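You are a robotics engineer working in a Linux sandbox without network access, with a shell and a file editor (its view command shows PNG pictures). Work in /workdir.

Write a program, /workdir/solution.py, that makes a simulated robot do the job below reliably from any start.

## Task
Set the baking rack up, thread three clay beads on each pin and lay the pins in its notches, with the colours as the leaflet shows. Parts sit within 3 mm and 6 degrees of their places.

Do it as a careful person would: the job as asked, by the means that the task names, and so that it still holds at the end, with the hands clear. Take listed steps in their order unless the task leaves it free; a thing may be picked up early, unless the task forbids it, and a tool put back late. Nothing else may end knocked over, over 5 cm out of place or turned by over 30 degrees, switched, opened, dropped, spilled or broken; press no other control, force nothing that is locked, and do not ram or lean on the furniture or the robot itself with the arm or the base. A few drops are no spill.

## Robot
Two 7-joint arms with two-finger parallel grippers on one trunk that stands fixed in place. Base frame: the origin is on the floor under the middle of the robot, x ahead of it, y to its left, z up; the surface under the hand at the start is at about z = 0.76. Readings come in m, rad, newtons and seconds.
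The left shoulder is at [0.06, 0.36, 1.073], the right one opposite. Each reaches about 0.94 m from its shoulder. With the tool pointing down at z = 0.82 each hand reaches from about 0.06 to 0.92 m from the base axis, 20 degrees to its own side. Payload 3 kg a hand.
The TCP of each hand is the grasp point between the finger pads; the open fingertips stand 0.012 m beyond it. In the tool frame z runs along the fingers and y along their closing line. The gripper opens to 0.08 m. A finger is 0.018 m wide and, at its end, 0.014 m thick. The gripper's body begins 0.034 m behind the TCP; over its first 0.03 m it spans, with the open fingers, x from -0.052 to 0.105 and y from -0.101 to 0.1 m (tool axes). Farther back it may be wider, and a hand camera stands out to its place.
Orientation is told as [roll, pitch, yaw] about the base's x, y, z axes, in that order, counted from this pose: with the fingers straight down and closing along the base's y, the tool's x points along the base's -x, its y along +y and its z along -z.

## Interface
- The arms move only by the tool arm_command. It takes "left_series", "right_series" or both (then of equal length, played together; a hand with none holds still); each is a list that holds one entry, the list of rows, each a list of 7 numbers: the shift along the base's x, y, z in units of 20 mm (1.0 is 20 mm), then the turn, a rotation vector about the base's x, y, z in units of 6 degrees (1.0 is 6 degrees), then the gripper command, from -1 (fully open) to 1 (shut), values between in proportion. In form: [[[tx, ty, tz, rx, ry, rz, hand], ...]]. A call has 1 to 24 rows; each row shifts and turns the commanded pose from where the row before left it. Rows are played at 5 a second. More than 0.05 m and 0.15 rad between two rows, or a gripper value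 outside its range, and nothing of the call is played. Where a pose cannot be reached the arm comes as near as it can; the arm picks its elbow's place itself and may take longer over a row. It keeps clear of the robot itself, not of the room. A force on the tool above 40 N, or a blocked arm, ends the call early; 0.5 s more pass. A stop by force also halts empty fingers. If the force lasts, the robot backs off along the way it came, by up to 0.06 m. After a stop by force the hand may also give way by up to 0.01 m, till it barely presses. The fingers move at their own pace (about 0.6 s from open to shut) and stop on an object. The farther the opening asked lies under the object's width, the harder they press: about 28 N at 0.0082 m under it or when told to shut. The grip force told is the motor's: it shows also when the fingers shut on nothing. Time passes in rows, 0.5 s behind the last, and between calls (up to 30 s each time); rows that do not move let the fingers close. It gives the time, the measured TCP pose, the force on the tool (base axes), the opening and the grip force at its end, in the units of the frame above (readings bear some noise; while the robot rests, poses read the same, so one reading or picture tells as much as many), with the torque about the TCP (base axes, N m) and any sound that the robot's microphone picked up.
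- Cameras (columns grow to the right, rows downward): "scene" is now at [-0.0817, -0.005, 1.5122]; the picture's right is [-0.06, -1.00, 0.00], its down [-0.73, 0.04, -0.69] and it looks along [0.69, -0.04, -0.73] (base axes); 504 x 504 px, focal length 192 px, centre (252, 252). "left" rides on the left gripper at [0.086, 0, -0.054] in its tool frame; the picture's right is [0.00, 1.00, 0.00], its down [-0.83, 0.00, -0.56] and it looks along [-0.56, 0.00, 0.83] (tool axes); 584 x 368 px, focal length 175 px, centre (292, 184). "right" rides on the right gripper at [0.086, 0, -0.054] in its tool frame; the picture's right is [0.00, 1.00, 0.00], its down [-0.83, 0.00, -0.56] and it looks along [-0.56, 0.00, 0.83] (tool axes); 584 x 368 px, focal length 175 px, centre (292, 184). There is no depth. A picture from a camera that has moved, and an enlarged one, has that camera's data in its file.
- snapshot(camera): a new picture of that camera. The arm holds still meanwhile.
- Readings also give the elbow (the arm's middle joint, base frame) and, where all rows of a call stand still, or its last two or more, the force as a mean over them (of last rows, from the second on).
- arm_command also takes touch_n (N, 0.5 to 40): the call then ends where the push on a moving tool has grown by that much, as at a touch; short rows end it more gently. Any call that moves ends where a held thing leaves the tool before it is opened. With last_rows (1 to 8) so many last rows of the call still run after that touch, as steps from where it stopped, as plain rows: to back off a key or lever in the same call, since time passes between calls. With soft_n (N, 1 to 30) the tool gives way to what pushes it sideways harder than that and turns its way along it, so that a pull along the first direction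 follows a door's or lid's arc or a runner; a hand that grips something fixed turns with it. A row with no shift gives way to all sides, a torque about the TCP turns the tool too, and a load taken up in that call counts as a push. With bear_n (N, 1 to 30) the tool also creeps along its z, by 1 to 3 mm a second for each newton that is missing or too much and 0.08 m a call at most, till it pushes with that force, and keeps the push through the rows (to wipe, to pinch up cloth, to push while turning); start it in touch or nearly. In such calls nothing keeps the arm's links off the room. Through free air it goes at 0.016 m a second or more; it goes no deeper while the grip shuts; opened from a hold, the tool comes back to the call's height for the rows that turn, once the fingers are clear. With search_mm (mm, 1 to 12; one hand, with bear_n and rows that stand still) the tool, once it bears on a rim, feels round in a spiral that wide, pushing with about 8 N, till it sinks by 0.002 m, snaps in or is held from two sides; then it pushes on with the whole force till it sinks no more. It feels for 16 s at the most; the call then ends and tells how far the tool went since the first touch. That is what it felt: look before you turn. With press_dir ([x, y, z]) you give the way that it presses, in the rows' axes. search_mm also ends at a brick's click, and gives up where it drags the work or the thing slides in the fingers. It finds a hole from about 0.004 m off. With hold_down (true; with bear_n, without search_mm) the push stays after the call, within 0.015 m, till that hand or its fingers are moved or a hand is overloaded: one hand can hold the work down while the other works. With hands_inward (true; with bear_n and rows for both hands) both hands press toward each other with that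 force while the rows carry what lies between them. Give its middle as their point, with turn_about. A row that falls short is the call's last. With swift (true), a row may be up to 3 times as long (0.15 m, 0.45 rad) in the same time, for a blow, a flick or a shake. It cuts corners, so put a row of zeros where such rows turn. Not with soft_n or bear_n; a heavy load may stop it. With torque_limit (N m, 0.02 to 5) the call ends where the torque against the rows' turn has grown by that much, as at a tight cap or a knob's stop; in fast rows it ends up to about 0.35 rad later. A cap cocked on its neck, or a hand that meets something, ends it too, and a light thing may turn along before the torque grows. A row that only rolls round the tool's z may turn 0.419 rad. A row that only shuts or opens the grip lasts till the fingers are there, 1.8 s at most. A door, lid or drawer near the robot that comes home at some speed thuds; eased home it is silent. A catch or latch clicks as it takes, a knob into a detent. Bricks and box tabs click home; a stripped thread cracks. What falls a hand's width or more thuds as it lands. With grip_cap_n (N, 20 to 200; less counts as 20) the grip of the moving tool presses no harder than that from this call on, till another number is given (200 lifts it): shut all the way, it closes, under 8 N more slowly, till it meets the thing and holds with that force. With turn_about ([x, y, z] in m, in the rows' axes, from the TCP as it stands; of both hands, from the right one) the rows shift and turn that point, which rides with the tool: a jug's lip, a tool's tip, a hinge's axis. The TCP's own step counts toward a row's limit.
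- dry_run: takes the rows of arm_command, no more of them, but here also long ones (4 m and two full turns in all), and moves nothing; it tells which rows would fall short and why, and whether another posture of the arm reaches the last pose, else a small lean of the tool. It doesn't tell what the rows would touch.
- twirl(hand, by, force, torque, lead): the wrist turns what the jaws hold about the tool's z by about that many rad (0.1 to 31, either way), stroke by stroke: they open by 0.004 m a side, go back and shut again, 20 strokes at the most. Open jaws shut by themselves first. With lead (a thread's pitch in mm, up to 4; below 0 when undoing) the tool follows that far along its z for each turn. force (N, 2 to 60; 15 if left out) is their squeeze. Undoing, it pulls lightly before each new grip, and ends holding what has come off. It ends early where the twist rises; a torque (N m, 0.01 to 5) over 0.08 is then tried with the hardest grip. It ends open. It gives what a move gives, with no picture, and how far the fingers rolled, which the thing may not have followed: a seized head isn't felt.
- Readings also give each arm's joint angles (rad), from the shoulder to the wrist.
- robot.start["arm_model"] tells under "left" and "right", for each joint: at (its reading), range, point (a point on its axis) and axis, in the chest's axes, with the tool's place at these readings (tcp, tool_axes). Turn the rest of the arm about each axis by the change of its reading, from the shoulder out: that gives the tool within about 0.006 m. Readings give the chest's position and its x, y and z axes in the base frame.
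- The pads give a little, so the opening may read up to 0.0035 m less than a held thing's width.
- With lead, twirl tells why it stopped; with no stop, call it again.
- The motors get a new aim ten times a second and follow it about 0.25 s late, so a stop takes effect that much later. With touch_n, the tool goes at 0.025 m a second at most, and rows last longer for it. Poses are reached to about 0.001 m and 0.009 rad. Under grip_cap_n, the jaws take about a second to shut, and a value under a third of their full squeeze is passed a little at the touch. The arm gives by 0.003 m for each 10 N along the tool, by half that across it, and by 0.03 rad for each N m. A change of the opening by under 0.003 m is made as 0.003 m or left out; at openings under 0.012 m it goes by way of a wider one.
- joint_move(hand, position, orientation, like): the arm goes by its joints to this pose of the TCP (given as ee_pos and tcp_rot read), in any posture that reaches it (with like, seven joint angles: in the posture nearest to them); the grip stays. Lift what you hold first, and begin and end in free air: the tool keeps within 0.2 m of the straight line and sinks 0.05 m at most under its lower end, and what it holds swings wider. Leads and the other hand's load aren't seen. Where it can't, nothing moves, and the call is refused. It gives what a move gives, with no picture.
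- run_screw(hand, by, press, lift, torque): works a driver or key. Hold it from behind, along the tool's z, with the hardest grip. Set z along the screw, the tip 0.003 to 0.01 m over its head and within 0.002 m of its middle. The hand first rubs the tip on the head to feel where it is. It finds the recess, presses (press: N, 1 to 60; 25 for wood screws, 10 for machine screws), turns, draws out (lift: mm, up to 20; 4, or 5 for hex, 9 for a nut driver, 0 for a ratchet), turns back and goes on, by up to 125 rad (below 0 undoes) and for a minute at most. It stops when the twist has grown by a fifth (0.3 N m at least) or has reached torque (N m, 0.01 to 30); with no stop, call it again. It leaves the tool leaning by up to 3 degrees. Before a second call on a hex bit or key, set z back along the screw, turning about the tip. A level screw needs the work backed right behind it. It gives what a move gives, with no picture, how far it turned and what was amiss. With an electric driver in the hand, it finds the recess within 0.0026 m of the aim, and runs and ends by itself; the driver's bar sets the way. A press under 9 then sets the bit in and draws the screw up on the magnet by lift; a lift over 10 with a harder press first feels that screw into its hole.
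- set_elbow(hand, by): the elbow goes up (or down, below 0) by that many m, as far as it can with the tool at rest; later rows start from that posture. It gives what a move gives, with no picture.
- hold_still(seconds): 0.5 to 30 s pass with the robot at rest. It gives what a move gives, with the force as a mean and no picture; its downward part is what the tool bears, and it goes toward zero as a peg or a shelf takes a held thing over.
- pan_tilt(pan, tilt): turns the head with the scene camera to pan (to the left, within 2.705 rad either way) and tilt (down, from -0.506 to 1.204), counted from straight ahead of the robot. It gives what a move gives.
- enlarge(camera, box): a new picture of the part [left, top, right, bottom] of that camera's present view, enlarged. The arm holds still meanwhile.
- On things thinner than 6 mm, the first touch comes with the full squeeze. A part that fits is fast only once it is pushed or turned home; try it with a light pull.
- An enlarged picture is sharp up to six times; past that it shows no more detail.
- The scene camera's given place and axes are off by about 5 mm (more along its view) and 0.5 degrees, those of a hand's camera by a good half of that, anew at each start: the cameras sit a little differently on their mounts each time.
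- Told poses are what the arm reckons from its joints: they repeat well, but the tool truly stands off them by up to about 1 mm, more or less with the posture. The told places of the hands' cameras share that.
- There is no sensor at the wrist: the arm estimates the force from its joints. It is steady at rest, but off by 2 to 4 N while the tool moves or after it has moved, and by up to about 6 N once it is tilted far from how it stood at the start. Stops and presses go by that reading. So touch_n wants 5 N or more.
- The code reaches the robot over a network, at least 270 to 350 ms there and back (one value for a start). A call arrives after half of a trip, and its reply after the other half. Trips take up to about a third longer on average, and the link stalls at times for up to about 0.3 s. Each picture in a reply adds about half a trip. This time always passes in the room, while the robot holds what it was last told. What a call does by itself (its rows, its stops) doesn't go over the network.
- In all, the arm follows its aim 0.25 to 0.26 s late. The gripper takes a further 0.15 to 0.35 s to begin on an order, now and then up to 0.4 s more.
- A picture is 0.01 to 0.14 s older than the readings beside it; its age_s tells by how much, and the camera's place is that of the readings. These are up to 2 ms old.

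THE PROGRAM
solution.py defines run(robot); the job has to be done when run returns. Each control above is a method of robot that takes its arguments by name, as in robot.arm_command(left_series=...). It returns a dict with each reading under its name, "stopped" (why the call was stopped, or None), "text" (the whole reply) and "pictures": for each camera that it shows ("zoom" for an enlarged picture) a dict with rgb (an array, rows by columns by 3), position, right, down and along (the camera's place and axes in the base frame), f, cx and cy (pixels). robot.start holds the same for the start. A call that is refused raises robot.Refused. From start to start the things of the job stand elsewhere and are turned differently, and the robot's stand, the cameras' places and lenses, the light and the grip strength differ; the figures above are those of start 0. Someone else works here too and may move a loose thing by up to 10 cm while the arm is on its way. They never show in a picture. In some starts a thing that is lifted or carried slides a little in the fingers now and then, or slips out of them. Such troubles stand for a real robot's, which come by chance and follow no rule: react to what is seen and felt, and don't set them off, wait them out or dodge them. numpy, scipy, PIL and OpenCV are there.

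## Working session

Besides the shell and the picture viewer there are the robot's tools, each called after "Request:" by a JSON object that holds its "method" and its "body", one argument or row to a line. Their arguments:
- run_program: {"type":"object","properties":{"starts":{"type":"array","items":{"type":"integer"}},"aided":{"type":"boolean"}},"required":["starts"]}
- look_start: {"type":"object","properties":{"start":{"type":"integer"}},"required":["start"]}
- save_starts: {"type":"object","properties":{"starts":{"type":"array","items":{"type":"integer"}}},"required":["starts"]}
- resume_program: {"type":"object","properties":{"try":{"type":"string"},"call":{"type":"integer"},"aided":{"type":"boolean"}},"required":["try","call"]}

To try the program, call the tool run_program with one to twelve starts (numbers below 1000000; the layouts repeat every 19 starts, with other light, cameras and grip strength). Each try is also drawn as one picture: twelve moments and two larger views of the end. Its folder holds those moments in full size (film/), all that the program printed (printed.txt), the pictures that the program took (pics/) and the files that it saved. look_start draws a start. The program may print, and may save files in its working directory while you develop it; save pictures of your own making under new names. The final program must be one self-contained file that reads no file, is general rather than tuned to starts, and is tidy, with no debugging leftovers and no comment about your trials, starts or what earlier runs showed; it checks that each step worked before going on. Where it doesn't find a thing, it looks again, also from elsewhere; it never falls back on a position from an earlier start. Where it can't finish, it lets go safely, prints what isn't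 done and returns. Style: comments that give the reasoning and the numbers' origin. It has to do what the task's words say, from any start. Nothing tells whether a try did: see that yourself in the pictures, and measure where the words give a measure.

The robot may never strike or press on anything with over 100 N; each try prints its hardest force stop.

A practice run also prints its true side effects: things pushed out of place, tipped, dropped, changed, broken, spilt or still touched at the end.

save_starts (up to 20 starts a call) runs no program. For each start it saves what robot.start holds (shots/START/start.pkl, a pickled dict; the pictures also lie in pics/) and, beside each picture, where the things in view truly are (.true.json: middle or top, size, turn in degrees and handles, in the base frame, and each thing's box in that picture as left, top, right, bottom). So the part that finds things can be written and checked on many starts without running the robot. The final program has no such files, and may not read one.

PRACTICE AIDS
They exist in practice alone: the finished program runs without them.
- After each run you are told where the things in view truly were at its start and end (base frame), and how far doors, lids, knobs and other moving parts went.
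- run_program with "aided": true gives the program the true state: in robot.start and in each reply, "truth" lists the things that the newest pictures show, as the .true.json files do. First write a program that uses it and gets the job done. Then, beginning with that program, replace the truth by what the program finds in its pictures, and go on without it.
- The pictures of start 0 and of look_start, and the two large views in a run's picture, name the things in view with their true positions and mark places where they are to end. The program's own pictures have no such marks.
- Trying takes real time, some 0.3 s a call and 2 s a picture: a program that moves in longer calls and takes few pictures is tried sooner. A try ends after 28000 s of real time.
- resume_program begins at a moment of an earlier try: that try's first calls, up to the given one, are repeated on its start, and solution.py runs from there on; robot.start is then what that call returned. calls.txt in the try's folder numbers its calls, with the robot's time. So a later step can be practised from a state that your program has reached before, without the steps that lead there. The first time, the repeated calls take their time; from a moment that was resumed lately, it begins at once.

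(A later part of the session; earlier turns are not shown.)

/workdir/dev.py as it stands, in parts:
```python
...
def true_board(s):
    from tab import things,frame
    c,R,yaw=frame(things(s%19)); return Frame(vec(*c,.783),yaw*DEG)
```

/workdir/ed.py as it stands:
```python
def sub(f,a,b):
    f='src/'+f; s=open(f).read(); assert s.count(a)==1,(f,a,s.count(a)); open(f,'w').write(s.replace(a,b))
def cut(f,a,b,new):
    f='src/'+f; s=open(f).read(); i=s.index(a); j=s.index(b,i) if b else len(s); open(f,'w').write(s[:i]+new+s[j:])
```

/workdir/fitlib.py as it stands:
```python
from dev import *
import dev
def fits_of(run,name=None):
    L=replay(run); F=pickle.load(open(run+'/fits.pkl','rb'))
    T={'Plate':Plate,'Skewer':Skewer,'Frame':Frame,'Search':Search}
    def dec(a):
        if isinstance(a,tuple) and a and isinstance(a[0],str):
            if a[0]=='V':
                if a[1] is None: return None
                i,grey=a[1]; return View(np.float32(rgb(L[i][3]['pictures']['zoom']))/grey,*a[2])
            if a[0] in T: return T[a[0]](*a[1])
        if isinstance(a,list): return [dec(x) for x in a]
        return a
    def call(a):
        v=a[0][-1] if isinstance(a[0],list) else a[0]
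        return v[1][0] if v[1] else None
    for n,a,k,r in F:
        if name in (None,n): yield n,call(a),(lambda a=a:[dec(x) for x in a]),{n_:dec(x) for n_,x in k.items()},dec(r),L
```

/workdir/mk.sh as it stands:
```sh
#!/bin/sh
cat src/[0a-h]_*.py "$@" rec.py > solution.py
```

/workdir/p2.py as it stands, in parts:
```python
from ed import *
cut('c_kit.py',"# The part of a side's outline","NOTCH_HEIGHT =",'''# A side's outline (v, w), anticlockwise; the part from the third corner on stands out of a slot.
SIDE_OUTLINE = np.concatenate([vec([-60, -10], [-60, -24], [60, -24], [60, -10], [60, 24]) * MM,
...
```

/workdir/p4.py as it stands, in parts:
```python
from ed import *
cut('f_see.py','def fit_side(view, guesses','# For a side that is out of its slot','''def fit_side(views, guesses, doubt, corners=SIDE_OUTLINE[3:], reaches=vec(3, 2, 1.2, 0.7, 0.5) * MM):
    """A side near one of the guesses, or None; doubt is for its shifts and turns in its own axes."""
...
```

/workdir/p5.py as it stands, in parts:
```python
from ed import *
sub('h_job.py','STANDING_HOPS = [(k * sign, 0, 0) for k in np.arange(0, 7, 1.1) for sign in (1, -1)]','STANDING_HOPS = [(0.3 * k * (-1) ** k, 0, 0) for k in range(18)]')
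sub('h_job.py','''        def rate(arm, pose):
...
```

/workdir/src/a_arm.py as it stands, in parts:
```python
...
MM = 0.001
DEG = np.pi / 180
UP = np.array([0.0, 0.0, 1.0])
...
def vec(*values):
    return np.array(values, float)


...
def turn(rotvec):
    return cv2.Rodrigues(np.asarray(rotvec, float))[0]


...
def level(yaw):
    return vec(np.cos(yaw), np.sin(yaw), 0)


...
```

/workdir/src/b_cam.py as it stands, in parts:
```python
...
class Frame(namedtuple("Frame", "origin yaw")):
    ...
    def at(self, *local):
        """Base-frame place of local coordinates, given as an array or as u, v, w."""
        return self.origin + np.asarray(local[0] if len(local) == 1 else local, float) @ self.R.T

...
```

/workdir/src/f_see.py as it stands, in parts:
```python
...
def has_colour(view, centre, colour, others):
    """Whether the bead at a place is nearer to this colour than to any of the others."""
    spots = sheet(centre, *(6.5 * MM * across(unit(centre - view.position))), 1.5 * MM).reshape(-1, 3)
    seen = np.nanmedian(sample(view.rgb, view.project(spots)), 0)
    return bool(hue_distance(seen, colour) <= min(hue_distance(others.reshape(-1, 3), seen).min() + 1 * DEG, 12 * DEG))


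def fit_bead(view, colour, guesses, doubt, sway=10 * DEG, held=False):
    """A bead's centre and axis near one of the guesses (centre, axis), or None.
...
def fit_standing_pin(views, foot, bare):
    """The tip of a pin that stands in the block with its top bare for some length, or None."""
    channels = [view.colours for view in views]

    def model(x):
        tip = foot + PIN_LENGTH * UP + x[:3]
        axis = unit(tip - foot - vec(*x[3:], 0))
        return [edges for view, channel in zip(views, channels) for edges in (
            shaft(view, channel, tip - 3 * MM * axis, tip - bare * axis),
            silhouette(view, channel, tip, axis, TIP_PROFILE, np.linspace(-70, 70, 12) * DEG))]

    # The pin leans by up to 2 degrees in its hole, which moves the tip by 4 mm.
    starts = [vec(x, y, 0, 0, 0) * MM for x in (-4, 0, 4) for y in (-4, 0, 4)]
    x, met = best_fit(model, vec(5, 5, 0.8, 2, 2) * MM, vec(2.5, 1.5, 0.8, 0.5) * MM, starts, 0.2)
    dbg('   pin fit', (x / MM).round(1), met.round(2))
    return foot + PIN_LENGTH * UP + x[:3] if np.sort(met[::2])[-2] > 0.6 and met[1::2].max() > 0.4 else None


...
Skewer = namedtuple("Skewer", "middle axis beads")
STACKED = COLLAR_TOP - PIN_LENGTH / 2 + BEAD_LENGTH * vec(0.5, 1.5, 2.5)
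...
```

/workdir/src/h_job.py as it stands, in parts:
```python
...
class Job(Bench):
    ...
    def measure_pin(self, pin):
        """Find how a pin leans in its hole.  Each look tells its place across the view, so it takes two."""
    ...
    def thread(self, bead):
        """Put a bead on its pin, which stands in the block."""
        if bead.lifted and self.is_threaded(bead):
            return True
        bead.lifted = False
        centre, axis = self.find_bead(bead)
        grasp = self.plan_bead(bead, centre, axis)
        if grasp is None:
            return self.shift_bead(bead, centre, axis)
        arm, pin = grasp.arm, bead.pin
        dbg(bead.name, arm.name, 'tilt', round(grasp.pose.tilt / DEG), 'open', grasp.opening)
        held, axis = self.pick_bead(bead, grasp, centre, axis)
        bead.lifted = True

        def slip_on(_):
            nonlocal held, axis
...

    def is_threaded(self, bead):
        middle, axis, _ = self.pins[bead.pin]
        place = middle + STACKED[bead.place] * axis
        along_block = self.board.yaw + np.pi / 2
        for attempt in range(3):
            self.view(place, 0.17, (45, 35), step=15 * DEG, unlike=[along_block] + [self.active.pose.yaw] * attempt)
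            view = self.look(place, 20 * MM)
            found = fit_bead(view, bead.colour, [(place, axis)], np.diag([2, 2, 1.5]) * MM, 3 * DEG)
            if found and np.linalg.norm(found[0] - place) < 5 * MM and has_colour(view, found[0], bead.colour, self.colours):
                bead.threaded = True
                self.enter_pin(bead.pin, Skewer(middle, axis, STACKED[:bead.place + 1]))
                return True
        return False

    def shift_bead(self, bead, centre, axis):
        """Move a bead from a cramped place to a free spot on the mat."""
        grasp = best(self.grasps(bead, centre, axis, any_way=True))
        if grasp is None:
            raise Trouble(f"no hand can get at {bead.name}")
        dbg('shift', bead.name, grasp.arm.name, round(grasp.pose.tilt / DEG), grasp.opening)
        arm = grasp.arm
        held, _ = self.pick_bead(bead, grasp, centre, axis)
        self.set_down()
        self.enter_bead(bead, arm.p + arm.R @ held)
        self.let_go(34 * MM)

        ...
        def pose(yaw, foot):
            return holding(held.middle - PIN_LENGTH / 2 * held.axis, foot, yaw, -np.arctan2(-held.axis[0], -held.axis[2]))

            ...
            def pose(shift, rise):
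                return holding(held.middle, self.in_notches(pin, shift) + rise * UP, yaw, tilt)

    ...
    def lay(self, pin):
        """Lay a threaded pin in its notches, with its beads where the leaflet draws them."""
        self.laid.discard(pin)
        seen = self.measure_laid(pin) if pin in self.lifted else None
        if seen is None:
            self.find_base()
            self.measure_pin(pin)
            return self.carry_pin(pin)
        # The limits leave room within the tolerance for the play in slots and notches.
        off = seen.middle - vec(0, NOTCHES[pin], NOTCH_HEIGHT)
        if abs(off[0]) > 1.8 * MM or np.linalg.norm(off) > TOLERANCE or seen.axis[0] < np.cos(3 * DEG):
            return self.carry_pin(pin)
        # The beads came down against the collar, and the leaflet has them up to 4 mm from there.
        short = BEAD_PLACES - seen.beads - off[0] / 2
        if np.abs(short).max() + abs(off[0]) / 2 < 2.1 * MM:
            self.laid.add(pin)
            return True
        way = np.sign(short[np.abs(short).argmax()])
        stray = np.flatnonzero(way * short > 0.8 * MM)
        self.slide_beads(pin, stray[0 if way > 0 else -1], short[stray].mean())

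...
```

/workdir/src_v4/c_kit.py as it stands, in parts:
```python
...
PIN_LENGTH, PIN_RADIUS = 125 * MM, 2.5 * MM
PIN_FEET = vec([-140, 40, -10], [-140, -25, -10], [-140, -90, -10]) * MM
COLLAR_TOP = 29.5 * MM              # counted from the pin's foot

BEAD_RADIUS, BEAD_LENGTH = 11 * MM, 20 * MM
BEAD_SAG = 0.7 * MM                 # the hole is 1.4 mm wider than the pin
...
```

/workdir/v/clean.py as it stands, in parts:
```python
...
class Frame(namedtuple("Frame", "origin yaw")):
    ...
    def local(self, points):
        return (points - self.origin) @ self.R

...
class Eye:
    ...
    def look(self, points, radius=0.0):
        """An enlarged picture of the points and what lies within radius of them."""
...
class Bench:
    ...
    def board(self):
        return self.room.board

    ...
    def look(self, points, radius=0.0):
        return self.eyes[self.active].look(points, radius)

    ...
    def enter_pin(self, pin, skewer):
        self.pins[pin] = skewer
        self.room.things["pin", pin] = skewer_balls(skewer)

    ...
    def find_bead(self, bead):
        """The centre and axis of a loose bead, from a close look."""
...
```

```bash
cd /workdir; python3 - <<'E'
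from ed import *
cut('h_job.py','    def is_threaded(self, bead):','    def shift_bead(','''    def is_threaded(self, bead):
        """Whether the bead is seen in its place in the stack on its pin."""
        foot, height = self.board.at(PIN_FEET[bead.pin]), PIN_LENGTH / 2 + STACKED[bead.place]
        place, along_block = foot + height * UP, self.board.yaw + np.pi / 2
        # The falling bead may have tipped the pin to any side of its hole.
        middle, axis, _ = self.pins[bead.pin]
        leans = [axis, UP] + [turn(PIN_LEAN * level(yaw)) @ UP for yaw in np.arange(0, 360, 60) * DEG]
        guesses = [(foot + height * lean, lean) for lean in leans]
        for attempt in range(3):
            self.view(place, 0.17, (45, 35), step=15 * DEG, unlike=[along_block] + [self.active.pose.yaw] * attempt)
            view = self.look(place, 24 * MM)
            found = fit_bead(view, bead.colour, guesses, np.diag([2, 2, 1.5]) * MM, 3 * DEG)
            # Within half a bead's length it cannot be a neighbour in the stack.
            if (found and np.linalg.norm(found[0] - place) < BEAD_LENGTH / 2
                    and has_colour(view, found[0], bead.colour, self.colours)):
                self.enter_pin(bead.pin, Skewer(middle, axis, STACKED[:bead.place + 1]))
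                if np.linalg.norm(found[0] - guesses[0][0]) > 3 * MM:
                    self.measure_pin(bead.pin)
                bead.threaded = True
                return True
        return False

''')
sub('h_job.py','''        bead.lifted = False
        centre, axis = self.find_bead(bead)
''','''        centre, axis = self.find_bead(bead)
        bead.lifted = False
''')
sub('c_kit.py','COLLAR_TOP = 29.5 * MM              # counted from the pin\'s foot\n','COLLAR_TOP = 29.5 * MM              # counted from the pin\'s foot\nPIN_LEAN = 3 * DEG                  # what the play in its hole allows\n')
sub('f_see.py','''    # The pin leans by up to 2 degrees in its hole, which moves the tip by 4 mm.
    starts = [vec(x, y, 0, 0, 0) * MM for x in (-4, 0, 4) for y in (-4, 0, 4)]''','''    # The pin's lean in its hole moves the tip by more than the pin is thick.
    aside = np.linspace(-1, 1, 5) * PIN_LEAN * PIN_LENGTH
    starts = [vec(x, y, 0, 0, 0) for x in aside for y in aside]''')
sub('h_job.py','abs(off[0]) / 2 < 2.1 * MM','abs(off[0]) / 2 < 1.9 * MM')
E
cat > t_a.py <<'E'
from fitlib import *
import dev; dev._quiet=True
import time
# is_threaded and standing-pin fits, replayed with the new guesses
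for run in sys.argv[1:]:
    st=int(run.split('start')[1]); B=true_board(st)
    dd=[];pp=[];t0=time.time()
    for n,c,a,k,r,L in fits_of(run):
        if n=='fit_standing_pin':
            A=a(); new=fit_standing_pin(*A)
            pp.append('N' if r is None and new is None else 'lost' if new is None else 'won' if r is None else round(np.linalg.norm(new-r)/MM,1))
        if n=='fit_bead' and not k:
            A=a()
            if len(A)==5 and A[4]==3*DEG:
                view,col,[(place,axis)],doubt,sway=A
                loc=B.local(place); foot=B.at(PIN_FEET[np.abs(PIN_FEET[:,1]-loc[1]).argmin()]); h=place[2]-foot[2]
                leans=[axis,UP]+[turn(PIN_LEAN*level(y))@UP for y in np.arange(0,360,60)*DEG]
                new=fit_bead(view,col,[(foot+h*l,l) for l in leans],doubt,sway)
                dd.append(new and float(round(np.linalg.norm(new[0]-place)/MM,1)))
    print(st,dd,'\n  ',[float(p) if not isinstance(p,str) else p for p in pp],round(time.time()-t0))
E
python3 t_a.py runs/034_start101 runs/034_start98 runs/034_start94 runs/034_start97;  grep -h "pin fit" runs/03[24]_*/dbg.txt | sed 's/.*fit \[//; s/\].*//' | awk '{r=sqrt($1*$1+$2*$2); printf "%d\n", r}' | sort -n | uniq -c
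```

```text
101 [2.0, 2.7, 5.1, 5.5, 5.2] 
   [0.0, 0.0, 1.1] 6
98 [None, None, None, 0.5, 2.1, 2.0, 2.2, 2.0, 0.3, 1.8, 1.3, 1.1] 
   [0.0, 0.0, 0.0, 0.0, 0.0, 0.0, 0.0, 0.0, 0.0, 0.0, 0.0, 'N', 'won', 'won', 0.0, 0.0, 0.0, 0.0] 19
94 [1.5, 1.5, 2.7, 2.5, 2.0, 0.2, 1.7, 1.9, 0.4] 
   [0.0, 0.0, 0.0, 'won', 0.9, 0.0, 0.0, 0.0, 'won', 0.0, 0.2, 0.0, 0.0, 1.5] 14
97 [1.2, 1.2, 0.8, 1.2, 1.4, 0.5, 1.1, 1.6, 0.7] 
   [0.0, 0.0, 'lost', 0.0, 0.0, 0.0, 0.0, 0.0, 0.0, 0.0, 0.0, 0.0] 13
    127 0
    122 1
     42 2
      4 3
      3 4
      1 5
```

```bash
cd /workdir; python3 final.py v/clean.py; ./mk.sh
```

```text
2341 lines; over 120: 25 max 139
```

Request:
{"method": "run_program", "body": {
  "starts": [101,106,107,108,109,110,111,112,113,116,117,119],
  "aided": true
}}

```text
start 101: the program ran to its end; ended at 1049 s after 584 calls; force stops 0; side effects: none; picture: runs/035_start101/film.png
truly, at the start (base frame, m): notched rack side middle [0.635, 0.265, 0.797], turned -90.0 degrees; notched rack side middle [0.635, 0.225, 0.797], turned -90.0 degrees; bead pin middle [0.57, 0.15, 0.835], turned -90.0 degrees; clay bead middle [0.476, 0.161, 0.779], turned 31.0 degrees; clay bead middle [0.574, -0.258, 0.779], turned 33.0 degrees; clay bead middle [0.672, -0.231, 0.779], turned 146.0 degrees; bead pin middle [0.635, 0.15, 0.835], turned -90.0 degrees; clay bead middle [0.596, -0.168, 0.779], turned 29.0 degrees; clay bead middle [0.785, -0.236, 0.77], turned 87.0 degrees; clay bead middle [0.57, -0.112, 0.779], turned -110.0 degrees; bead pin middle [0.7, 0.15, 0.835], turned -90.0 degrees; clay bead middle [0.508, -0.014, 0.779], turned -55.0 degrees; clay bead middle [0.691, -0.326, 0.77], turned -26.0 degrees; clay bead middle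 [0.484, -0.084, 0.779], turned -111.0 degrees; baking rack base middle [0.66, 0.01, 0.776], turned -90.0 degrees; bead board middle [0.62, 0.01, 0.775], turned -90.0 degrees
truly, at the end (base frame, m): notched rack side middle [0.659, 0.048, 0.797], turned -90.0 degrees; notched rack side middle [0.659, -0.029, 0.797], turned -90.0 degrees; bead pin middle [0.619, 0.009, 0.809], turned 180.0 degrees; clay bead middle [0.699, 0.031, 0.809], turned 180.0 degrees; clay bead middle [0.699, 0.009, 0.809], turned 180.0 degrees; clay bead middle [0.699, -0.011, 0.809], turned 178.0 degrees; bead pin middle [0.659, 0.009, 0.809], turned 180.0 degrees; clay bead middle [0.659, 0.029, 0.809], turned 180.0 degrees; clay bead middle [0.659, 0.009, 0.809], turned -5.0 degrees; clay bead middle [0.659, -0.011, 0.809], turned 180.0 degrees; bead pin middle [0.699, 0.009, 0.809], turned 180.0 degrees; clay bead middle [0.619, 0.03, 0.809], turned 180.0 degrees; clay bead middle [0.619, 0.01, 0.809], turned 180.0 degrees; clay bead middle [0.619, -0.01, 0.809], turned 0.0 degrees
The rack is set up and all three pins lie in it.

start 106: the program ran to its end; ended at 890 s after 544 calls; force stops 0; side effects: none; picture: runs/035_start106/film.png
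truly, at the start (base frame, m): notched rack side middle [0.813, 0.127, 0.797], turned -135.0 degrees; notched rack side middle [0.785, 0.099, 0.797], turned -135.0 degrees; bead pin middle [0.686, 0.092, 0.835], turned -135.0 degrees; clay bead middle [0.34, -0.169, 0.779], turned 42.0 degrees; clay bead middle [0.713, 0.012, 0.779], turned 113.0 degrees; clay bead middle [0.479, 0.001, 0.779], turned -80.0 degrees; bead pin middle [0.732, 0.046, 0.835], turned -135.0 degrees; clay bead middle [0.437, -0.202, 0.779], turned -152.0 degrees; clay bead middle [0.45, -0.035, 0.779], turned -160.0 degrees; clay bead middle [0.386, -0.076, 0.779], turned 134.0 degrees; bead pin middle [0.778, 0.0, 0.835], turned -135.0 degrees; clay bead middle [0.373, -0.119, 0.779], turned -2.0 degrees; clay bead middle [0.438, -0.26, 0.779], turned -132.0 degrees; clay bead middle [0.54, 0.044, 0.779], turned -20.0 degrees; bead board middle [0.622, -0.042, 0.775], turned -135.0 degrees; baking rack base middle [0.651, -0.071, 0.776], turned -135.0 degrees
truly, at the end (base frame, m): notched rack side middle [0.678, -0.043, 0.797], turned -135.0 degrees; notched rack side middle [0.623, -0.098, 0.797], turned -135.0 degrees; bead pin middle [0.622, -0.043, 0.809], turned -45.0 degrees; clay bead middle [0.693, -0.085, 0.809], turned 135.0 degrees; clay bead middle [0.679, -0.099, 0.809], turned -44.0 degrees; clay bead middle [0.665, -0.113, 0.809], turned -45.0 degrees; bead pin middle [0.65, -0.07, 0.809], turned 135.0 degrees; clay bead middle [0.665, -0.056, 0.809], turned 135.0 degrees; clay bead middle [0.65, -0.07, 0.809], turned 134.0 degrees; clay bead middle [0.636, -0.084, 0.809], turned 134.0 degrees; bead pin middle [0.678, -0.1, 0.809], turned 135.0 degrees; clay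 bead middle [0.637, -0.028, 0.809], turned -45.0 degrees; clay bead middle [0.623, -0.042, 0.809], turned 135.0 degrees; clay bead middle [0.609, -0.056, 0.809], turned -45.0 degrees
Trying again: bead 1 of the far pin is no longer as it was.
The rack is set up and all three pins lie in it.

start 107: the program ran to its end; ended at 1099 s after 599 calls; force stops 0; side effects: none; picture: runs/035_start107/film.png
truly, at the start (base frame, m): notched rack side middle [0.813, 0.198, 0.797], turned -135.0 degrees; notched rack side middle [0.785, 0.17, 0.797], turned -135.0 degrees; bead pin middle [0.686, 0.163, 0.835], turned -135.0 degrees; clay bead middle [0.634, 0.129, 0.779], turned -115.0 degrees; bead pin middle [0.732, 0.117, 0.835], turned -135.0 degrees; clay bead middle [0.421, -0.214, 0.77], turned 139.0 degrees; clay bead middle [0.474, 0.03, 0.779], turned 104.0 degrees; clay bead middle [0.559, 0.121, 0.779], turned -108.0 degrees; bead pin middle [0.778, 0.071, 0.835], turned -135.0 degrees; clay bead middle [0.424, 0.019, 0.779], turned -159.0 degrees; clay bead middle [0.491, -0.025, 0.779], turned -154.0 degrees; burnt clay offcut middle [0.651, -0.424, 0.766], turned -135.0 degrees; burnt clay offcut middle [0.611, -0.435, 0.764], turned -83.0 degrees; bead board middle [0.622, 0.028, 0.775], turned -135.0 degrees; burnt clay offcut middle [0.601, -0.473, 0.766], turned -35.0 degrees; baking rack base middle [0.651, 0.0, 0.776], turned -135.0 degrees
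truly, at the end (base frame, m): notched rack side middle [0.678, 0.028, 0.797], turned -135.0 degrees; notched rack side middle [0.623, -0.026, 0.797], turned -135.0 degrees; bead pin middle [0.622, 0.028, 0.809], turned 135.0 degrees; clay bead middle [0.693, -0.013, 0.809], turned -45.0 degrees; clay bead middle [0.678, -0.027, 0.809], turned 135.0 degrees; clay bead middle [0.664, -0.041, 0.809], turned -45.0 degrees; bead pin middle [0.65, 0.0, 0.809], turned 135.0 degrees; clay bead middle [0.664, 0.014, 0.809], turned 135.0 degrees; clay bead middle [0.65, 0.0, 0.809], turned 135.0 degrees; clay bead middle [0.636, -0.014, 0.809], turned 135.0 degrees; bead pin middle [0.678, -0.027, 0.809], turned 135.0 degrees; clay bead middle [0.636, 0.042, 0.809], turned 135.0 degrees; clay bead middle [0.622, 0.028, 0.809], turned 135.0 degrees; clay bead middle [0.608, 0.014, 0.809], turned 135.0 degrees; kitchen scale tare button middle [0.445, -0.805, 0.929], slid to -0.0 (shut 0.0, open 0.002)
truly, parts that move: kitchen scale tare button slides from 0 (shut) to 2 (open) mm: -0 at the start, -0 to -0 on the way, -0 at the end
The rack is set up and all three pins lie in it.

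start 108: the program ran to its end; ended at 1094 s after 636 calls; force stops 0; side effects: none; picture: runs/035_start108/film.png
truly, at the start (base frame, m): notched rack side middle [0.884, 0.198, 0.797], turned -135.0 degrees; notched rack side middle [0.856, 0.17, 0.797], turned -135.0 degrees; bead pin middle [0.757, 0.163, 0.835], turned -135.0 degrees; clay bead middle [0.791, 0.079, 0.779], turned -135.0 degrees; clay bead middle [0.609, 0.056, 0.779], turned 86.0 degrees; clay bead middle [0.617, -0.163, 0.779], turned 58.0 degrees; bead pin middle [0.803, 0.117, 0.835], turned -135.0 degrees; clay bead middle [0.631, -0.042, 0.779], turned 135.0 degrees; clay bead middle [0.574, 0.174, 0.77], turned -154.0 degrees; clay bead middle [0.528, -0.097, 0.779], turned 168.0 degrees; bead pin middle [0.849, 0.071, 0.835], turned -135.0 degrees; clay bead middle [0.588, -0.235, 0.779], turned -62.0 degrees; clay bead middle [0.548, -0.152, 0.779], turned -85.0 degrees; clay bead middle [0.437, -0.034, 0.779], turned -172.0 degrees; baking rack base middle [0.721, 0.0, 0.776], turned -135.0 degrees; bead board middle [0.693, 0.028, 0.775], turned -135.0 degrees
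truly, at the end (base frame, m): notched rack side middle [0.748, 0.027, 0.797], turned -135.0 degrees; notched rack side middle [0.694, -0.027, 0.797], turned -135.0 degrees; bead pin middle [0.693, 0.028, 0.809], turned 135.0 degrees; clay bead middle [0.763, -0.014, 0.809], turned 135.0 degrees; clay bead middle [0.749, -0.028, 0.809], turned -45.0 degrees; clay bead middle [0.734, -0.043, 0.809], turned -45.0 degrees; bead pin middle [0.721, 0.0, 0.809], turned 135.0 degrees; clay bead middle [0.735, 0.015, 0.809], turned 135.0 degrees; clay bead middle [0.721, 0.0, 0.809], turned 135.0 degrees; clay bead middle [0.707, -0.014, 0.809], turned -43.0 degrees; bead pin middle [0.748, -0.029, 0.809], turned 135.0 degrees; clay bead middle [0.707, 0.042, 0.809], turned 135.0 degrees; clay bead middle [0.693, 0.028, 0.809], turned -45.0 degrees; clay bead middle [0.679, 0.014, 0.809], turned 135.0 degrees
Trying again: bead 1 of the near pin is no longer as it was.
The rack is set up and all three pins lie in it.

start 109: the program ran to its end; ended at 968 s after 562 calls; force stops 0; side effects: none; picture: runs/035_start109/film.png
truly, at the start (base frame, m): notched rack side middle [0.884, 0.198, 0.797], turned -135.0 degrees; notched rack side middle [0.856, 0.17, 0.797], turned -135.0 degrees; bead pin middle [0.757, 0.163, 0.835], turned -135.0 degrees; clay bead middle [0.584, -0.031, 0.779], turned -99.0 degrees; clay bead middle [0.662, 0.119, 0.779], turned 61.0 degrees; clay bead middle [0.636, 0.154, 0.779], turned 48.0 degrees; bead pin middle [0.803, 0.117, 0.835], turned -135.0 degrees; clay bead middle [0.678, 0.171, 0.779], turned -17.0 degrees; bead pin middle [0.849, 0.071, 0.835], turned -135.0 degrees; clay bead middle [0.542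, 0.032, 0.779], turned -120.0 degrees; clay bead middle [0.619, 0.048, 0.779], turned 180.0 degrees; clay bead middle [0.504, -0.278, 0.77], turned 95.0 degrees; bead rack leaflet middle [0.893, -0.165, 0.893], turned -134.0 degrees; burnt clay offcut middle [0.721, -0.424, 0.766], turned -135.0 degrees; burnt clay offcut middle [0.682, -0.435, 0.764], turned -83.0 degrees; baking rack base middle [0.721, 0.0, 0.776], turned -135.0 degrees
truly, at the end (base frame, m): notched rack side middle [0.749, 0.027, 0.797], turned -135.0 degrees; notched rack side middle [0.694, -0.027, 0.797], turned -135.0 degrees; bead pin middle [0.692, 0.027, 0.809], turned 135.0 degrees; clay bead middle [0.765, -0.014, 0.809], turned -46.0 degrees; clay bead middle [0.749, -0.029, 0.809], turned -45.0 degrees; clay bead middle [0.735, -0.043, 0.809], turned -45.0 degrees; bead pin middle [0.721, 0.001, 0.809], turned 135.0 degrees; clay bead middle [0.736, 0.015, 0.809], turned 135.0 degrees; clay bead middle [0.722, 0.001, 0.809], turned -45.0 degrees; clay bead middle [0.707, -0.013, 0.809], turned 135.0 degrees; bead pin middle [0.749, -0.03, 0.809], turned 135.0 degrees; clay bead middle [0.707, 0.042, 0.809], turned 135.0 degrees; clay bead middle [0.693, 0.028, 0.809], turned 135.0 degrees; clay bead middle [0.678, 0.014, 0.809], turned 135.0 degrees
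The rack is set up and all three pins lie in it.

start 110: the program ran to its end; ended at 1126 s after 604 calls; force stops 0; side effects: none; picture: runs/035_start110/film.png
truly, at the start (base frame, m): notched rack side middle [0.635, 0.265, 0.797], turned -90.0 degrees; notched rack side middle [0.635, 0.225, 0.797], turned -90.0 degrees; bead pin middle [0.57, 0.15, 0.835], turned -90.0 degrees; clay bead middle [0.509, 0.039, 0.779], turned 156.0 degrees; clay bead middle [0.635, -0.218, 0.779], turned -15.0 degrees; clay bead middle [0.716, -0.265, 0.779], turned 29.0 degrees; bead pin middle [0.635, 0.15, 0.835], turned -90.0 degrees; clay bead middle [0.458, -0.155, 0.77], turned 7.0 degrees; clay bead middle [0.51, -0.275, 0.779], turned -24.0 degrees; clay bead middle [0.455, -0.276, 0.77], turned 91.0 degrees; bead pin middle [0.7, 0.15, 0.835], turned -90.0 degrees; clay bead middle [0.705, -0.203, 0.779], turned 61.0 degrees; clay bead middle [0.657, -0.107, 0.779], turned 172.0 degrees; clay bead middle [0.576, -0.098, 0.779], turned -43.0 degrees; bead board middle [0.62, 0.01, 0.775], turned -90.0 degrees; baking rack base middle [0.66, 0.01, 0.776], turned -90.0 degrees
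truly, at the end (base frame, m): notched rack side middle [0.66, 0.049, 0.797], turned -90.0 degrees; notched rack side middle [0.66, -0.028, 0.797], turned -90.0 degrees; bead pin middle [0.62, 0.01, 0.809], turned 0.0 degrees; clay bead middle [0.701, 0.031, 0.809], turned 0.0 degrees; clay bead middle [0.7, 0.01, 0.809], turned 180.0 degrees; clay bead middle [0.701, -0.01, 0.809], turned 0.0 degrees; bead pin middle [0.66, 0.01, 0.809], turned 0.0 degrees; clay bead middle [0.661, 0.031, 0.809], turned 180.0 degrees; clay bead middle [0.661, 0.01, 0.809], turned 180.0 degrees; clay bead middle [0.66, -0.01, 0.809], turned 0.0 degrees; bead pin middle [0.7, 0.009, 0.809], turned 180.0 degrees; clay bead middle [0.62, 0.031, 0.809], turned 180.0 degrees; clay bead middle [0.62, 0.011, 0.809], turned 0.0 degrees; clay bead middle [0.62, -0.009, 0.809], turned 0.0 degrees
Trying again: bead 2 of the middle pin is no longer as it was.
The rack is set up and all three pins lie in it.

start 111: the program ran to its end; ended at 1094 s after 607 calls; force stops 0; side effects: none; picture: runs/035_start111/film.png
truly, at the start (base frame, m): notched rack side middle [0.884, 0.198, 0.797], turned -135.0 degrees; notched rack side middle [0.856, 0.17, 0.797], turned -135.0 degrees; bead pin middle [0.757, 0.163, 0.835], turned -135.0 degrees; clay bead middle [0.659, 0.185, 0.779], turned 115.0 degrees; clay bead middle [0.587, -0.011, 0.779], turned 37.0 degrees; clay bead middle [0.542, -0.037, 0.779], turned 60.0 degrees; bead pin middle [0.803, 0.117, 0.835], turned -135.0 degrees; clay bead middle [0.631, 0.052, 0.779], turned 36.0 degrees; clay bead middle [0.419, -0.141, 0.77], turned 58.0 degrees; clay bead middle [0.586, 0.097, 0.779], turned 122.0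 degrees; clay bead middle [0.514, -0.135, 0.779], turned -5.0 degrees; clay bead middle [0.541, -0.32, 0.77], turned 120.0 degrees; clay bead middle [0.613, 0.152, 0.779], turned -22.0 degrees; bead board middle [0.693, 0.028, 0.775], turned -135.0 degrees; baking rack base middle [0.721, 0.0, 0.776], turned -135.0 degrees; burnt clay offcut middle [0.682, -0.435, 0.764], turned -83.0 degrees
truly, at the end (base frame, m): notched rack side middle [0.748, 0.028, 0.797], turned -135.0 degrees; notched rack side middle [0.693, -0.026, 0.797], turned -135.0 degrees; bead pin middle [0.692, 0.029, 0.809], turned 135.0 degrees; clay bead middle [0.763, -0.013, 0.809], turned 135.0 degrees; clay bead middle [0.749, -0.027, 0.809], turned -45.0 degrees; clay bead middle [0.735, -0.042, 0.809], turned -45.0 degrees; bead pin middle [0.72, 0.001, 0.809], turned 135.0 degrees; clay bead middle [0.735, 0.015, 0.809], turned 135.0 degrees; clay bead middle [0.72, 0.001, 0.809], turned -45.0 degrees; clay bead middle [0.706, -0.013, 0.809], turned 135.0 degrees; bead pin middle [0.749, -0.028, 0.809], turned 135.0 degrees; clay bead middle [0.706, 0.043, 0.809], turned -45.0 degrees; clay bead middle [0.692, 0.029, 0.809], turned -45.0 degrees; clay bead middle [0.678, 0.014, 0.809], turned -45.0 degrees
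The rack is set up and all three pins lie in it.

start 112: the program ran to its end; ended at 980 s after 562 calls; force stops 0; side effects: none; picture: runs/035_start112/film.png
truly, at the start (base frame, m): notched rack side middle [0.884, 0.198, 0.797], turned -135.0 degrees; notched rack side middle [0.856, 0.17, 0.797], turned -135.0 degrees; bead pin middle [0.757, 0.163, 0.835], turned -135.0 degrees; clay bead middle [0.612, 0.029, 0.779], turned -129.0 degrees; clay bead middle [0.636, -0.091, 0.779], turned 57.0 degrees; clay bead middle [0.525, -0.081, 0.779], turned 147.0 degrees; bead pin middle [0.803, 0.117, 0.835], turned -135.0 degrees; clay bead middle [0.595, -0.241, 0.779], turned 27.0 degrees; clay bead middle [0.402, -0.072, 0.779], turned -64.0 degrees; clay bead middle [0.481, 0.044, 0.77], turned 119.0 degrees; bead pin middle [0.849, 0.071, 0.835], turned -135.0 degrees; clay bead middle [0.583, 0.147, 0.77], turned 72.0 degrees; clay bead middle [0.461, -0.147, 0.779], turned 174.0 degrees; clay bead middle [0.523, -0.146, 0.779], turned -56.0 degrees; burnt clay offcut middle [0.682, -0.435, 0.764], turned -83.0 degrees; burnt clay offcut middle [0.721, -0.424, 0.766], turned -135.0 degrees
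truly, at the end (base frame, m): notched rack side middle [0.748, 0.028, 0.797], turned -135.0 degrees; notched rack side middle [0.694, -0.027, 0.797], turned -135.0 degrees; bead pin middle [0.692, 0.028, 0.809], turned 135.0 degrees; clay bead middle [0.764, -0.014, 0.809], turned 135.0 degrees; clay bead middle [0.749, -0.027, 0.809], turned -45.0 degrees; clay bead middle [0.735, -0.041, 0.809], turned -45.0 degrees; bead pin middle [0.721, 0.001, 0.809], turned 134.0 degrees; clay bead middle [0.736, 0.015, 0.809], turned -46.0 degrees; clay bead middle [0.721, 0.001, 0.809], turned -46.0 degrees; clay bead middle [0.707, -0.013, 0.809], turned 134.0 degrees; bead pin middle [0.749, -0.028, 0.809], turned 135.0 degrees; clay bead middle [0.707, 0.043, 0.809], turned -45.0 degrees; clay bead middle [0.693, 0.028, 0.809], turned -45.0 degrees; clay bead middle [0.679, 0.014, 0.809], turned -45.0 degrees
The rack is set up and all three pins lie in it.

start 113: the program ran to its end; ended at 1014 s after 565 calls; force stops 0; side effects: none; picture: runs/035_start113/film.png
truly, at the start (base frame, m): notched rack side middle [0.813, 0.127, 0.797], turned -135.0 degrees; notched rack side middle [0.785, 0.099, 0.797], turned -135.0 degrees; bead pin middle [0.686, 0.092, 0.835], turned -135.0 degrees; clay bead middle [0.477, -0.005, 0.779], turned 117.0 degrees; clay bead middle [0.506, 0.027, 0.779], turned -8.0 degrees; clay bead middle [0.407, -0.01, 0.77], turned 32.0 degrees; bead pin middle [0.732, 0.046, 0.835], turned -135.0 degrees; clay bead middle [0.422, -0.336, 0.77], turned -60.0 degrees; clay bead middle [0.462, -0.188, 0.779], turned 42.0 degrees; clay bead middle [0.528, -0.029, 0.779], turned -148.0 degrees; bead pin middle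 [0.778, 0.0, 0.835], turned -135.0 degrees; clay bead middle [0.588, 0.078, 0.779], turned 79.0 degrees; clay bead middle [0.418, -0.213, 0.779], turned -52.0 degrees; clay bead middle [0.596, -0.163, 0.779], turned -150.0 degrees; bead rack leaflet middle [0.799, -0.273, 0.893], turned -132.0 degrees; baking rack base middle [0.651, -0.071, 0.776], turned -135.0 degrees
truly, at the end (base frame, m): notched rack side middle [0.678, -0.043, 0.797], turned -135.0 degrees; notched rack side middle [0.623, -0.098, 0.797], turned -135.0 degrees; bead pin middle [0.622, -0.042, 0.809], turned -45.0 degrees; clay bead middle [0.694, -0.083, 0.809], turned 135.0 degrees; clay bead middle [0.678, -0.099, 0.809], turned -45.0 degrees; clay bead middle [0.664, -0.114, 0.809], turned 135.0 degrees; bead pin middle [0.651, -0.07, 0.809], turned 136.0 degrees; clay bead middle [0.665, -0.056, 0.809], turned 136.0 degrees; clay bead middle [0.651, -0.07, 0.809], turned -44.0 degrees; clay bead middle [0.637, -0.085, 0.809], turned 136.0 degrees; bead pin middle [0.679, -0.099, 0.809], turned 135.0 degrees; clay bead middle [0.637, -0.027, 0.809], turned -45.0 degrees; clay bead middle [0.623, -0.041, 0.809], turned -45.0 degrees; clay bead middle [0.608, -0.056, 0.809], turned 135.0 degrees; kitchen scale tare button middle [0.445, -0.876, 0.929], slid to -0.0 (shut 0.0, open 0.002)
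truly, parts that move: kitchen scale tare button slides from 0 (shut) to 2 (open) mm: -0 at the start, -0 to -0 on the way, -0 at the end
The rack is set up and all three pins lie in it.

start 116: the program ran to its end; ended at 1010 s after 577 calls; force stops 0; side effects: none; picture: runs/035_start116/film.png
truly, at the start (base frame, m): notched rack side middle [0.485, 0.615, 0.797], turned -90.0 degrees; notched rack side middle [0.485, 0.575, 0.797], turned -90.0 degrees; bead pin middle [0.42, 0.5, 0.835], turned -90.0 degrees; clay bead middle [0.362, 0.432, 0.779], turned 54.0 degrees; clay bead middle [0.422, 0.273, 0.779], turned 84.0 degrees; clay bead middle [0.306, 0.272, 0.77], turned 167.0 degrees; bead pin middle [0.485, 0.5, 0.835], turned -90.0 degrees; clay bead middle [0.361, 0.309, 0.779], turned 23.0 degrees; clay bead middle [0.5, 0.114, 0.779], turned -38.0 degrees; clay bead middle [0.59, 0.07, 0.779], turned 62.0 degrees; bead pin middle [0.55, 0.5, 0.835], turned -90.0 degrees; clay bead middle [0.544, 0.461, 0.779], turned 144.0 degrees; clay bead middle [0.445, 0.098, 0.779], turned -109.0 degrees; clay bead middle [0.497, 0.065, 0.779], turned 75.0 degrees; bead board middle [0.47, 0.36, 0.775], turned -90.0 degrees; baking rack base middle [0.51, 0.36, 0.776], turned -90.0 degrees
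truly, at the end (base frame, m): notched rack side middle [0.509, 0.398, 0.797], turned -90.0 degrees; notched rack side middle [0.509, 0.321, 0.797], turned -90.0 degrees; bead pin middle [0.469, 0.359, 0.809], turned 0.0 degrees; clay bead middle [0.55, 0.38, 0.809], turned 0.0 degrees; clay bead middle [0.55, 0.36, 0.809], turned 18.0 degrees; clay bead middle [0.55, 0.339, 0.809], turned -180.0 degrees; bead pin middle [0.509, 0.359, 0.809], turned -180.0 degrees; clay bead middle [0.509, 0.379, 0.809], turned 0.0 degrees; clay bead middle [0.509, 0.359, 0.809], turned -11.0 degrees; clay bead middle [0.509, 0.339, 0.809], turned 0.0 degrees; bead pin middle [0.55, 0.359, 0.809], turned 0.0 degrees; clay bead middle [0.469, 0.38, 0.809], turned -180.0 degrees; clay bead middle [0.469, 0.359, 0.809], turned 0.0 degrees; clay bead middle [0.47, 0.339, 0.809], turned -180.0 degrees
truly, parts that move: kitchen scale tare button slides from 0 (shut) to 2 (open) mm: -0 at the start, -0 to -0 on the way, -0 at the end
The rack is set up and all three pins lie in it.

start 117: the program ran to its end; ended at 1196 s after 616 calls; force stops 0; side effects: none; picture: runs/035_start117/film.png
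truly, at the start (base frame, m): notched rack side middle [0.884, 0.198, 0.797], turned -135.0 degrees; notched rack side middle [0.856, 0.17, 0.797], turned -135.0 degrees; bead pin middle [0.757, 0.163, 0.835], turned -135.0 degrees; clay bead middle [0.797, 0.171, 0.779], turned 51.0 degrees; clay bead middle [0.622, 0.05, 0.779], turned 28.0 degrees; clay bead middle [0.359, -0.135, 0.77], turned 168.0 degrees; bead pin middle [0.803, 0.117, 0.835], turned -135.0 degrees; clay bead middle [0.487, -0.237, 0.77], turned -97.0 degrees; clay bead middle [0.405, -0.013, 0.77], turned 55.0 degrees; clay bead middle [0.535, -0.073, 0.779], turned -9.0 degrees; bead pin middle [0.849, 0.071, 0.835], turned -135.0 degrees; clay bead middle [0.71, 0.129, 0.779], turned 24.0 degrees; clay bead middle [0.518, 0.101, 0.77], turned -168.0 degrees; clay bead middle [0.541, 0.036, 0.779], turned -5.0 degrees; baking rack base middle [0.721, 0.0, 0.776], turned -135.0 degrees; bead rack leaflet middle [0.867, -0.204, 0.893], turned -132.0 degrees
truly, at the end (base frame, m): notched rack side middle [0.749, 0.027, 0.797], turned -135.0 degrees; notched rack side middle [0.694, -0.027, 0.797], turned -135.0 degrees; bead pin middle [0.692, 0.027, 0.809], turned 135.0 degrees; clay bead middle [0.764, -0.014, 0.809], turned 135.0 degrees; clay bead middle [0.75, -0.028, 0.809], turned -49.0 degrees; clay bead middle [0.736, -0.042, 0.809], turned -45.0 degrees; bead pin middle [0.722, -0.001, 0.809], turned 135.0 degrees; clay bead middle [0.736, 0.014, 0.809], turned 135.0 degrees; clay bead middle [0.722, -0.001, 0.809], turned 135.0 degrees; clay bead middle [0.708, -0.015, 0.809], turned 135.0 degrees; bead pin middle [0.749, -0.029, 0.809], turned 135.0 degrees; clay bead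 middle [0.707, 0.042, 0.809], turned -45.0 degrees; clay bead middle [0.693, 0.028, 0.809], turned -45.0 degrees; clay bead middle [0.679, 0.014, 0.809], turned -45.0 degrees
The rack is set up and all three pins lie in it.

start 119: the program ran to its end; ended at 1119 s after 597 calls; force stops 0; side effects: none; picture: runs/035_start119/film.png
truly, at the start (base frame, m): notched rack side middle [0.435, 0.665, 0.797], turned -90.0 degrees; notched rack side middle [0.435, 0.625, 0.797], turned -90.0 degrees; bead pin middle [0.37, 0.55, 0.835], turned -90.0 degrees; clay bead middle [0.494, 0.177, 0.779], turned -9.0 degrees; clay bead middle [0.315, 0.407, 0.779], turned 110.0 degrees; clay bead middle [0.461, 0.593, 0.779], turned -153.0 degrees; bead pin middle [0.435, 0.55, 0.835], turned -90.0 degrees; clay bead middle [0.275, 0.074, 0.77], turned 76.0 degrees; clay bead middle [0.612, 0.16, 0.77], turned 151.0 degrees; clay bead middle [0.354, 0.224, 0.779], turned 23.0 degrees; bead pin middle [0.5, 0.55, 0.835], turned -90.0 degrees; clay bead middle [0.284, 0.449, 0.779], turned 171.0 degrees; clay bead middle [0.503, 0.118, 0.779], turned -32.0 degrees; clay bead middle [0.297, 0.189, 0.779], turned -101.0 degrees; bead board middle [0.42, 0.41, 0.775], turned -90.0 degrees; baking rack base middle [0.46, 0.41, 0.776], turned -90.0 degrees
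truly, at the end (base frame, m): notched rack side middle [0.459, 0.449, 0.797], turned -90.0 degrees; notched rack side middle [0.459, 0.372, 0.797], turned 90.0 degrees; bead pin middle [0.419, 0.41, 0.809], turned 0.0 degrees; clay bead middle [0.5, 0.43, 0.809], turned 0.0 degrees; clay bead middle [0.499, 0.41, 0.809], turned 1.0 degrees; clay bead middle [0.499, 0.39, 0.809], turned 180.0 degrees; bead pin middle [0.46, 0.41, 0.809], turned 0.0 degrees; clay bead middle [0.46, 0.43, 0.809], turned -180.0 degrees; clay bead middle [0.46, 0.41, 0.809], turned -180.0 degrees; clay bead middle [0.46, 0.39, 0.809], turned 0.0 degrees; bead pin middle [0.499, 0.41, 0.809], turned 0.0 degrees; clay bead middle [0.419, 0.429, 0.809], turned 180.0 degrees; clay bead middle [0.419, 0.409, 0.809], turned 0.0 degrees; clay bead middle [0.419, 0.389, 0.809], turned 0.0 degrees
The rack is set up and all three pins lie in it.
```

```bash
cd /workdir; python3 t_end.py 035; python3 t_acc.py 035 | tail -10; grep -H -E "TROUBLE|STOP|ESCAPE|refused" runs/035_*/dbg.txt | cut -c1-150
```

```text
101 base moved [0. 0. 0.] 0.0 side 1.1 [ 0.5 -1.   0. ] pin 1.5 [ 1.  -1.  -0.5] bead 2.2 [ 2. -1.  0.]
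106 base moved [0. 0. 0.] 0.0 side 0.8 [ 0.4 -0.7  0. ] pin 1.6 [ 1.4 -0.4 -0.5] bead 1.9 [-1.9 -0.3  0. ]
107 base moved [0. 1. 0.] 0.0 side 1.4 [-0.3 -1.4  0. ] pin 1.9 [-0.  -1.8 -0.5] bead 2.2 [-1.2 -1.8  0. ]
108 base moved [0. 0. 0.] 0.0 side 0.3 [0.3 0.  0. ] pin 1.6 [ 1.4 -0.4 -0.5] bead 1.3 [-1.2  0.4  0. ]
109 base moved [0. 0. 0.] 0.0 side 0.8 [-0.4  0.7  0. ] pin 1.8 [ 1.4  1.  -0.5] bead 2.0 [-1.9 -0.7  0. ]
110 base moved [0. 0. 0.] 0.0 side 0.5 [-0.5  0.   0. ] pin 1.1 [ 1.  -0.  -0.5] bead 2.0 [-2. -0.  0.]
111 base moved [0. 1. 0.] 0.0 side 1.4 [-0.3 -1.4  0. ] pin 1.5 [ 0.  -1.4 -0.5] bead 1.9 [-1.2 -1.4  0. ]
112 base moved [0. 0. 0.] 0.0 side 0.8 [-0.4 -0.7  0. ] pin 1.1 [-0.7 -0.7 -0.5] bead 2.2 [-1.9 -1.1  0. ]
113 base moved [0. 0. 0.] 0.0 side 0.8 [ 0.4 -0.7  0. ] pin 1.1 [ 0.  -1.  -0.5] bead 1.7 [-1.4 -1.   0. ]
116 base moved [-1.  0.  0.] 0.0 side 1.1 [ 0.5 -1.   0. ] pin 1.5 [ 1.  -1.  -0.5] bead 2.2 [ 2. -1.  0.]
117 base moved [0. 0. 0.] 0.0 side 0.8 [-0.4  0.7  0. ] pin 1.6 [ 1.4  0.4 -0.5] bead 1.9 [-1.9  0.3  0. ]
119 base moved [-1.  0.  0.] 0.0 side 1.1 [-0.5 -1.   0. ] pin 1.1 [-0.  -1.  -0.5] bead 2.2 [ 2. -1.  0.]
103 3 | 104 3 | 105 3 | 94 4 | 95 3 | 96 3 | 97 3 | 98 4 | 99 3 | 101 4 | 106 3 | 107 3 | 108 4 | 109 4 | 110 3 | 111 4 | 112 4 | 113 4 | 116 3 | 117 3 | 119 3 | 
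pin u -0.33 0.38 1.17
v 0.63 0.68 2.21
bead u -0.03 0.4 1.1
bead u mean -0.03 0.3 0.93
true v -0.14 0.5 1.49
true pin u 0.58 0.64 2.0
true stack u 0.08 0.54 1.18
meas max 1.09 0.32 1.9
[ 0.6745098   0.1        -0.64313725] [ 0.90338345  0.13782979 -0.81014153]
runs/035_start106/dbg.txt:TROUBLE bead 1 of the far pin is no longer as it was 184.4 [ 0.289 -0.15   0.047]
runs/035_start108/dbg.txt:TROUBLE bead 1 of the near pin is no longer as it was 597.8 [0.265 0.07  0.046]
runs/035_start110/dbg.txt:TROUBLE bead 2 of the middle pin is no longer as it was 537.9 [ 0.285 -0.149  0.046]
```

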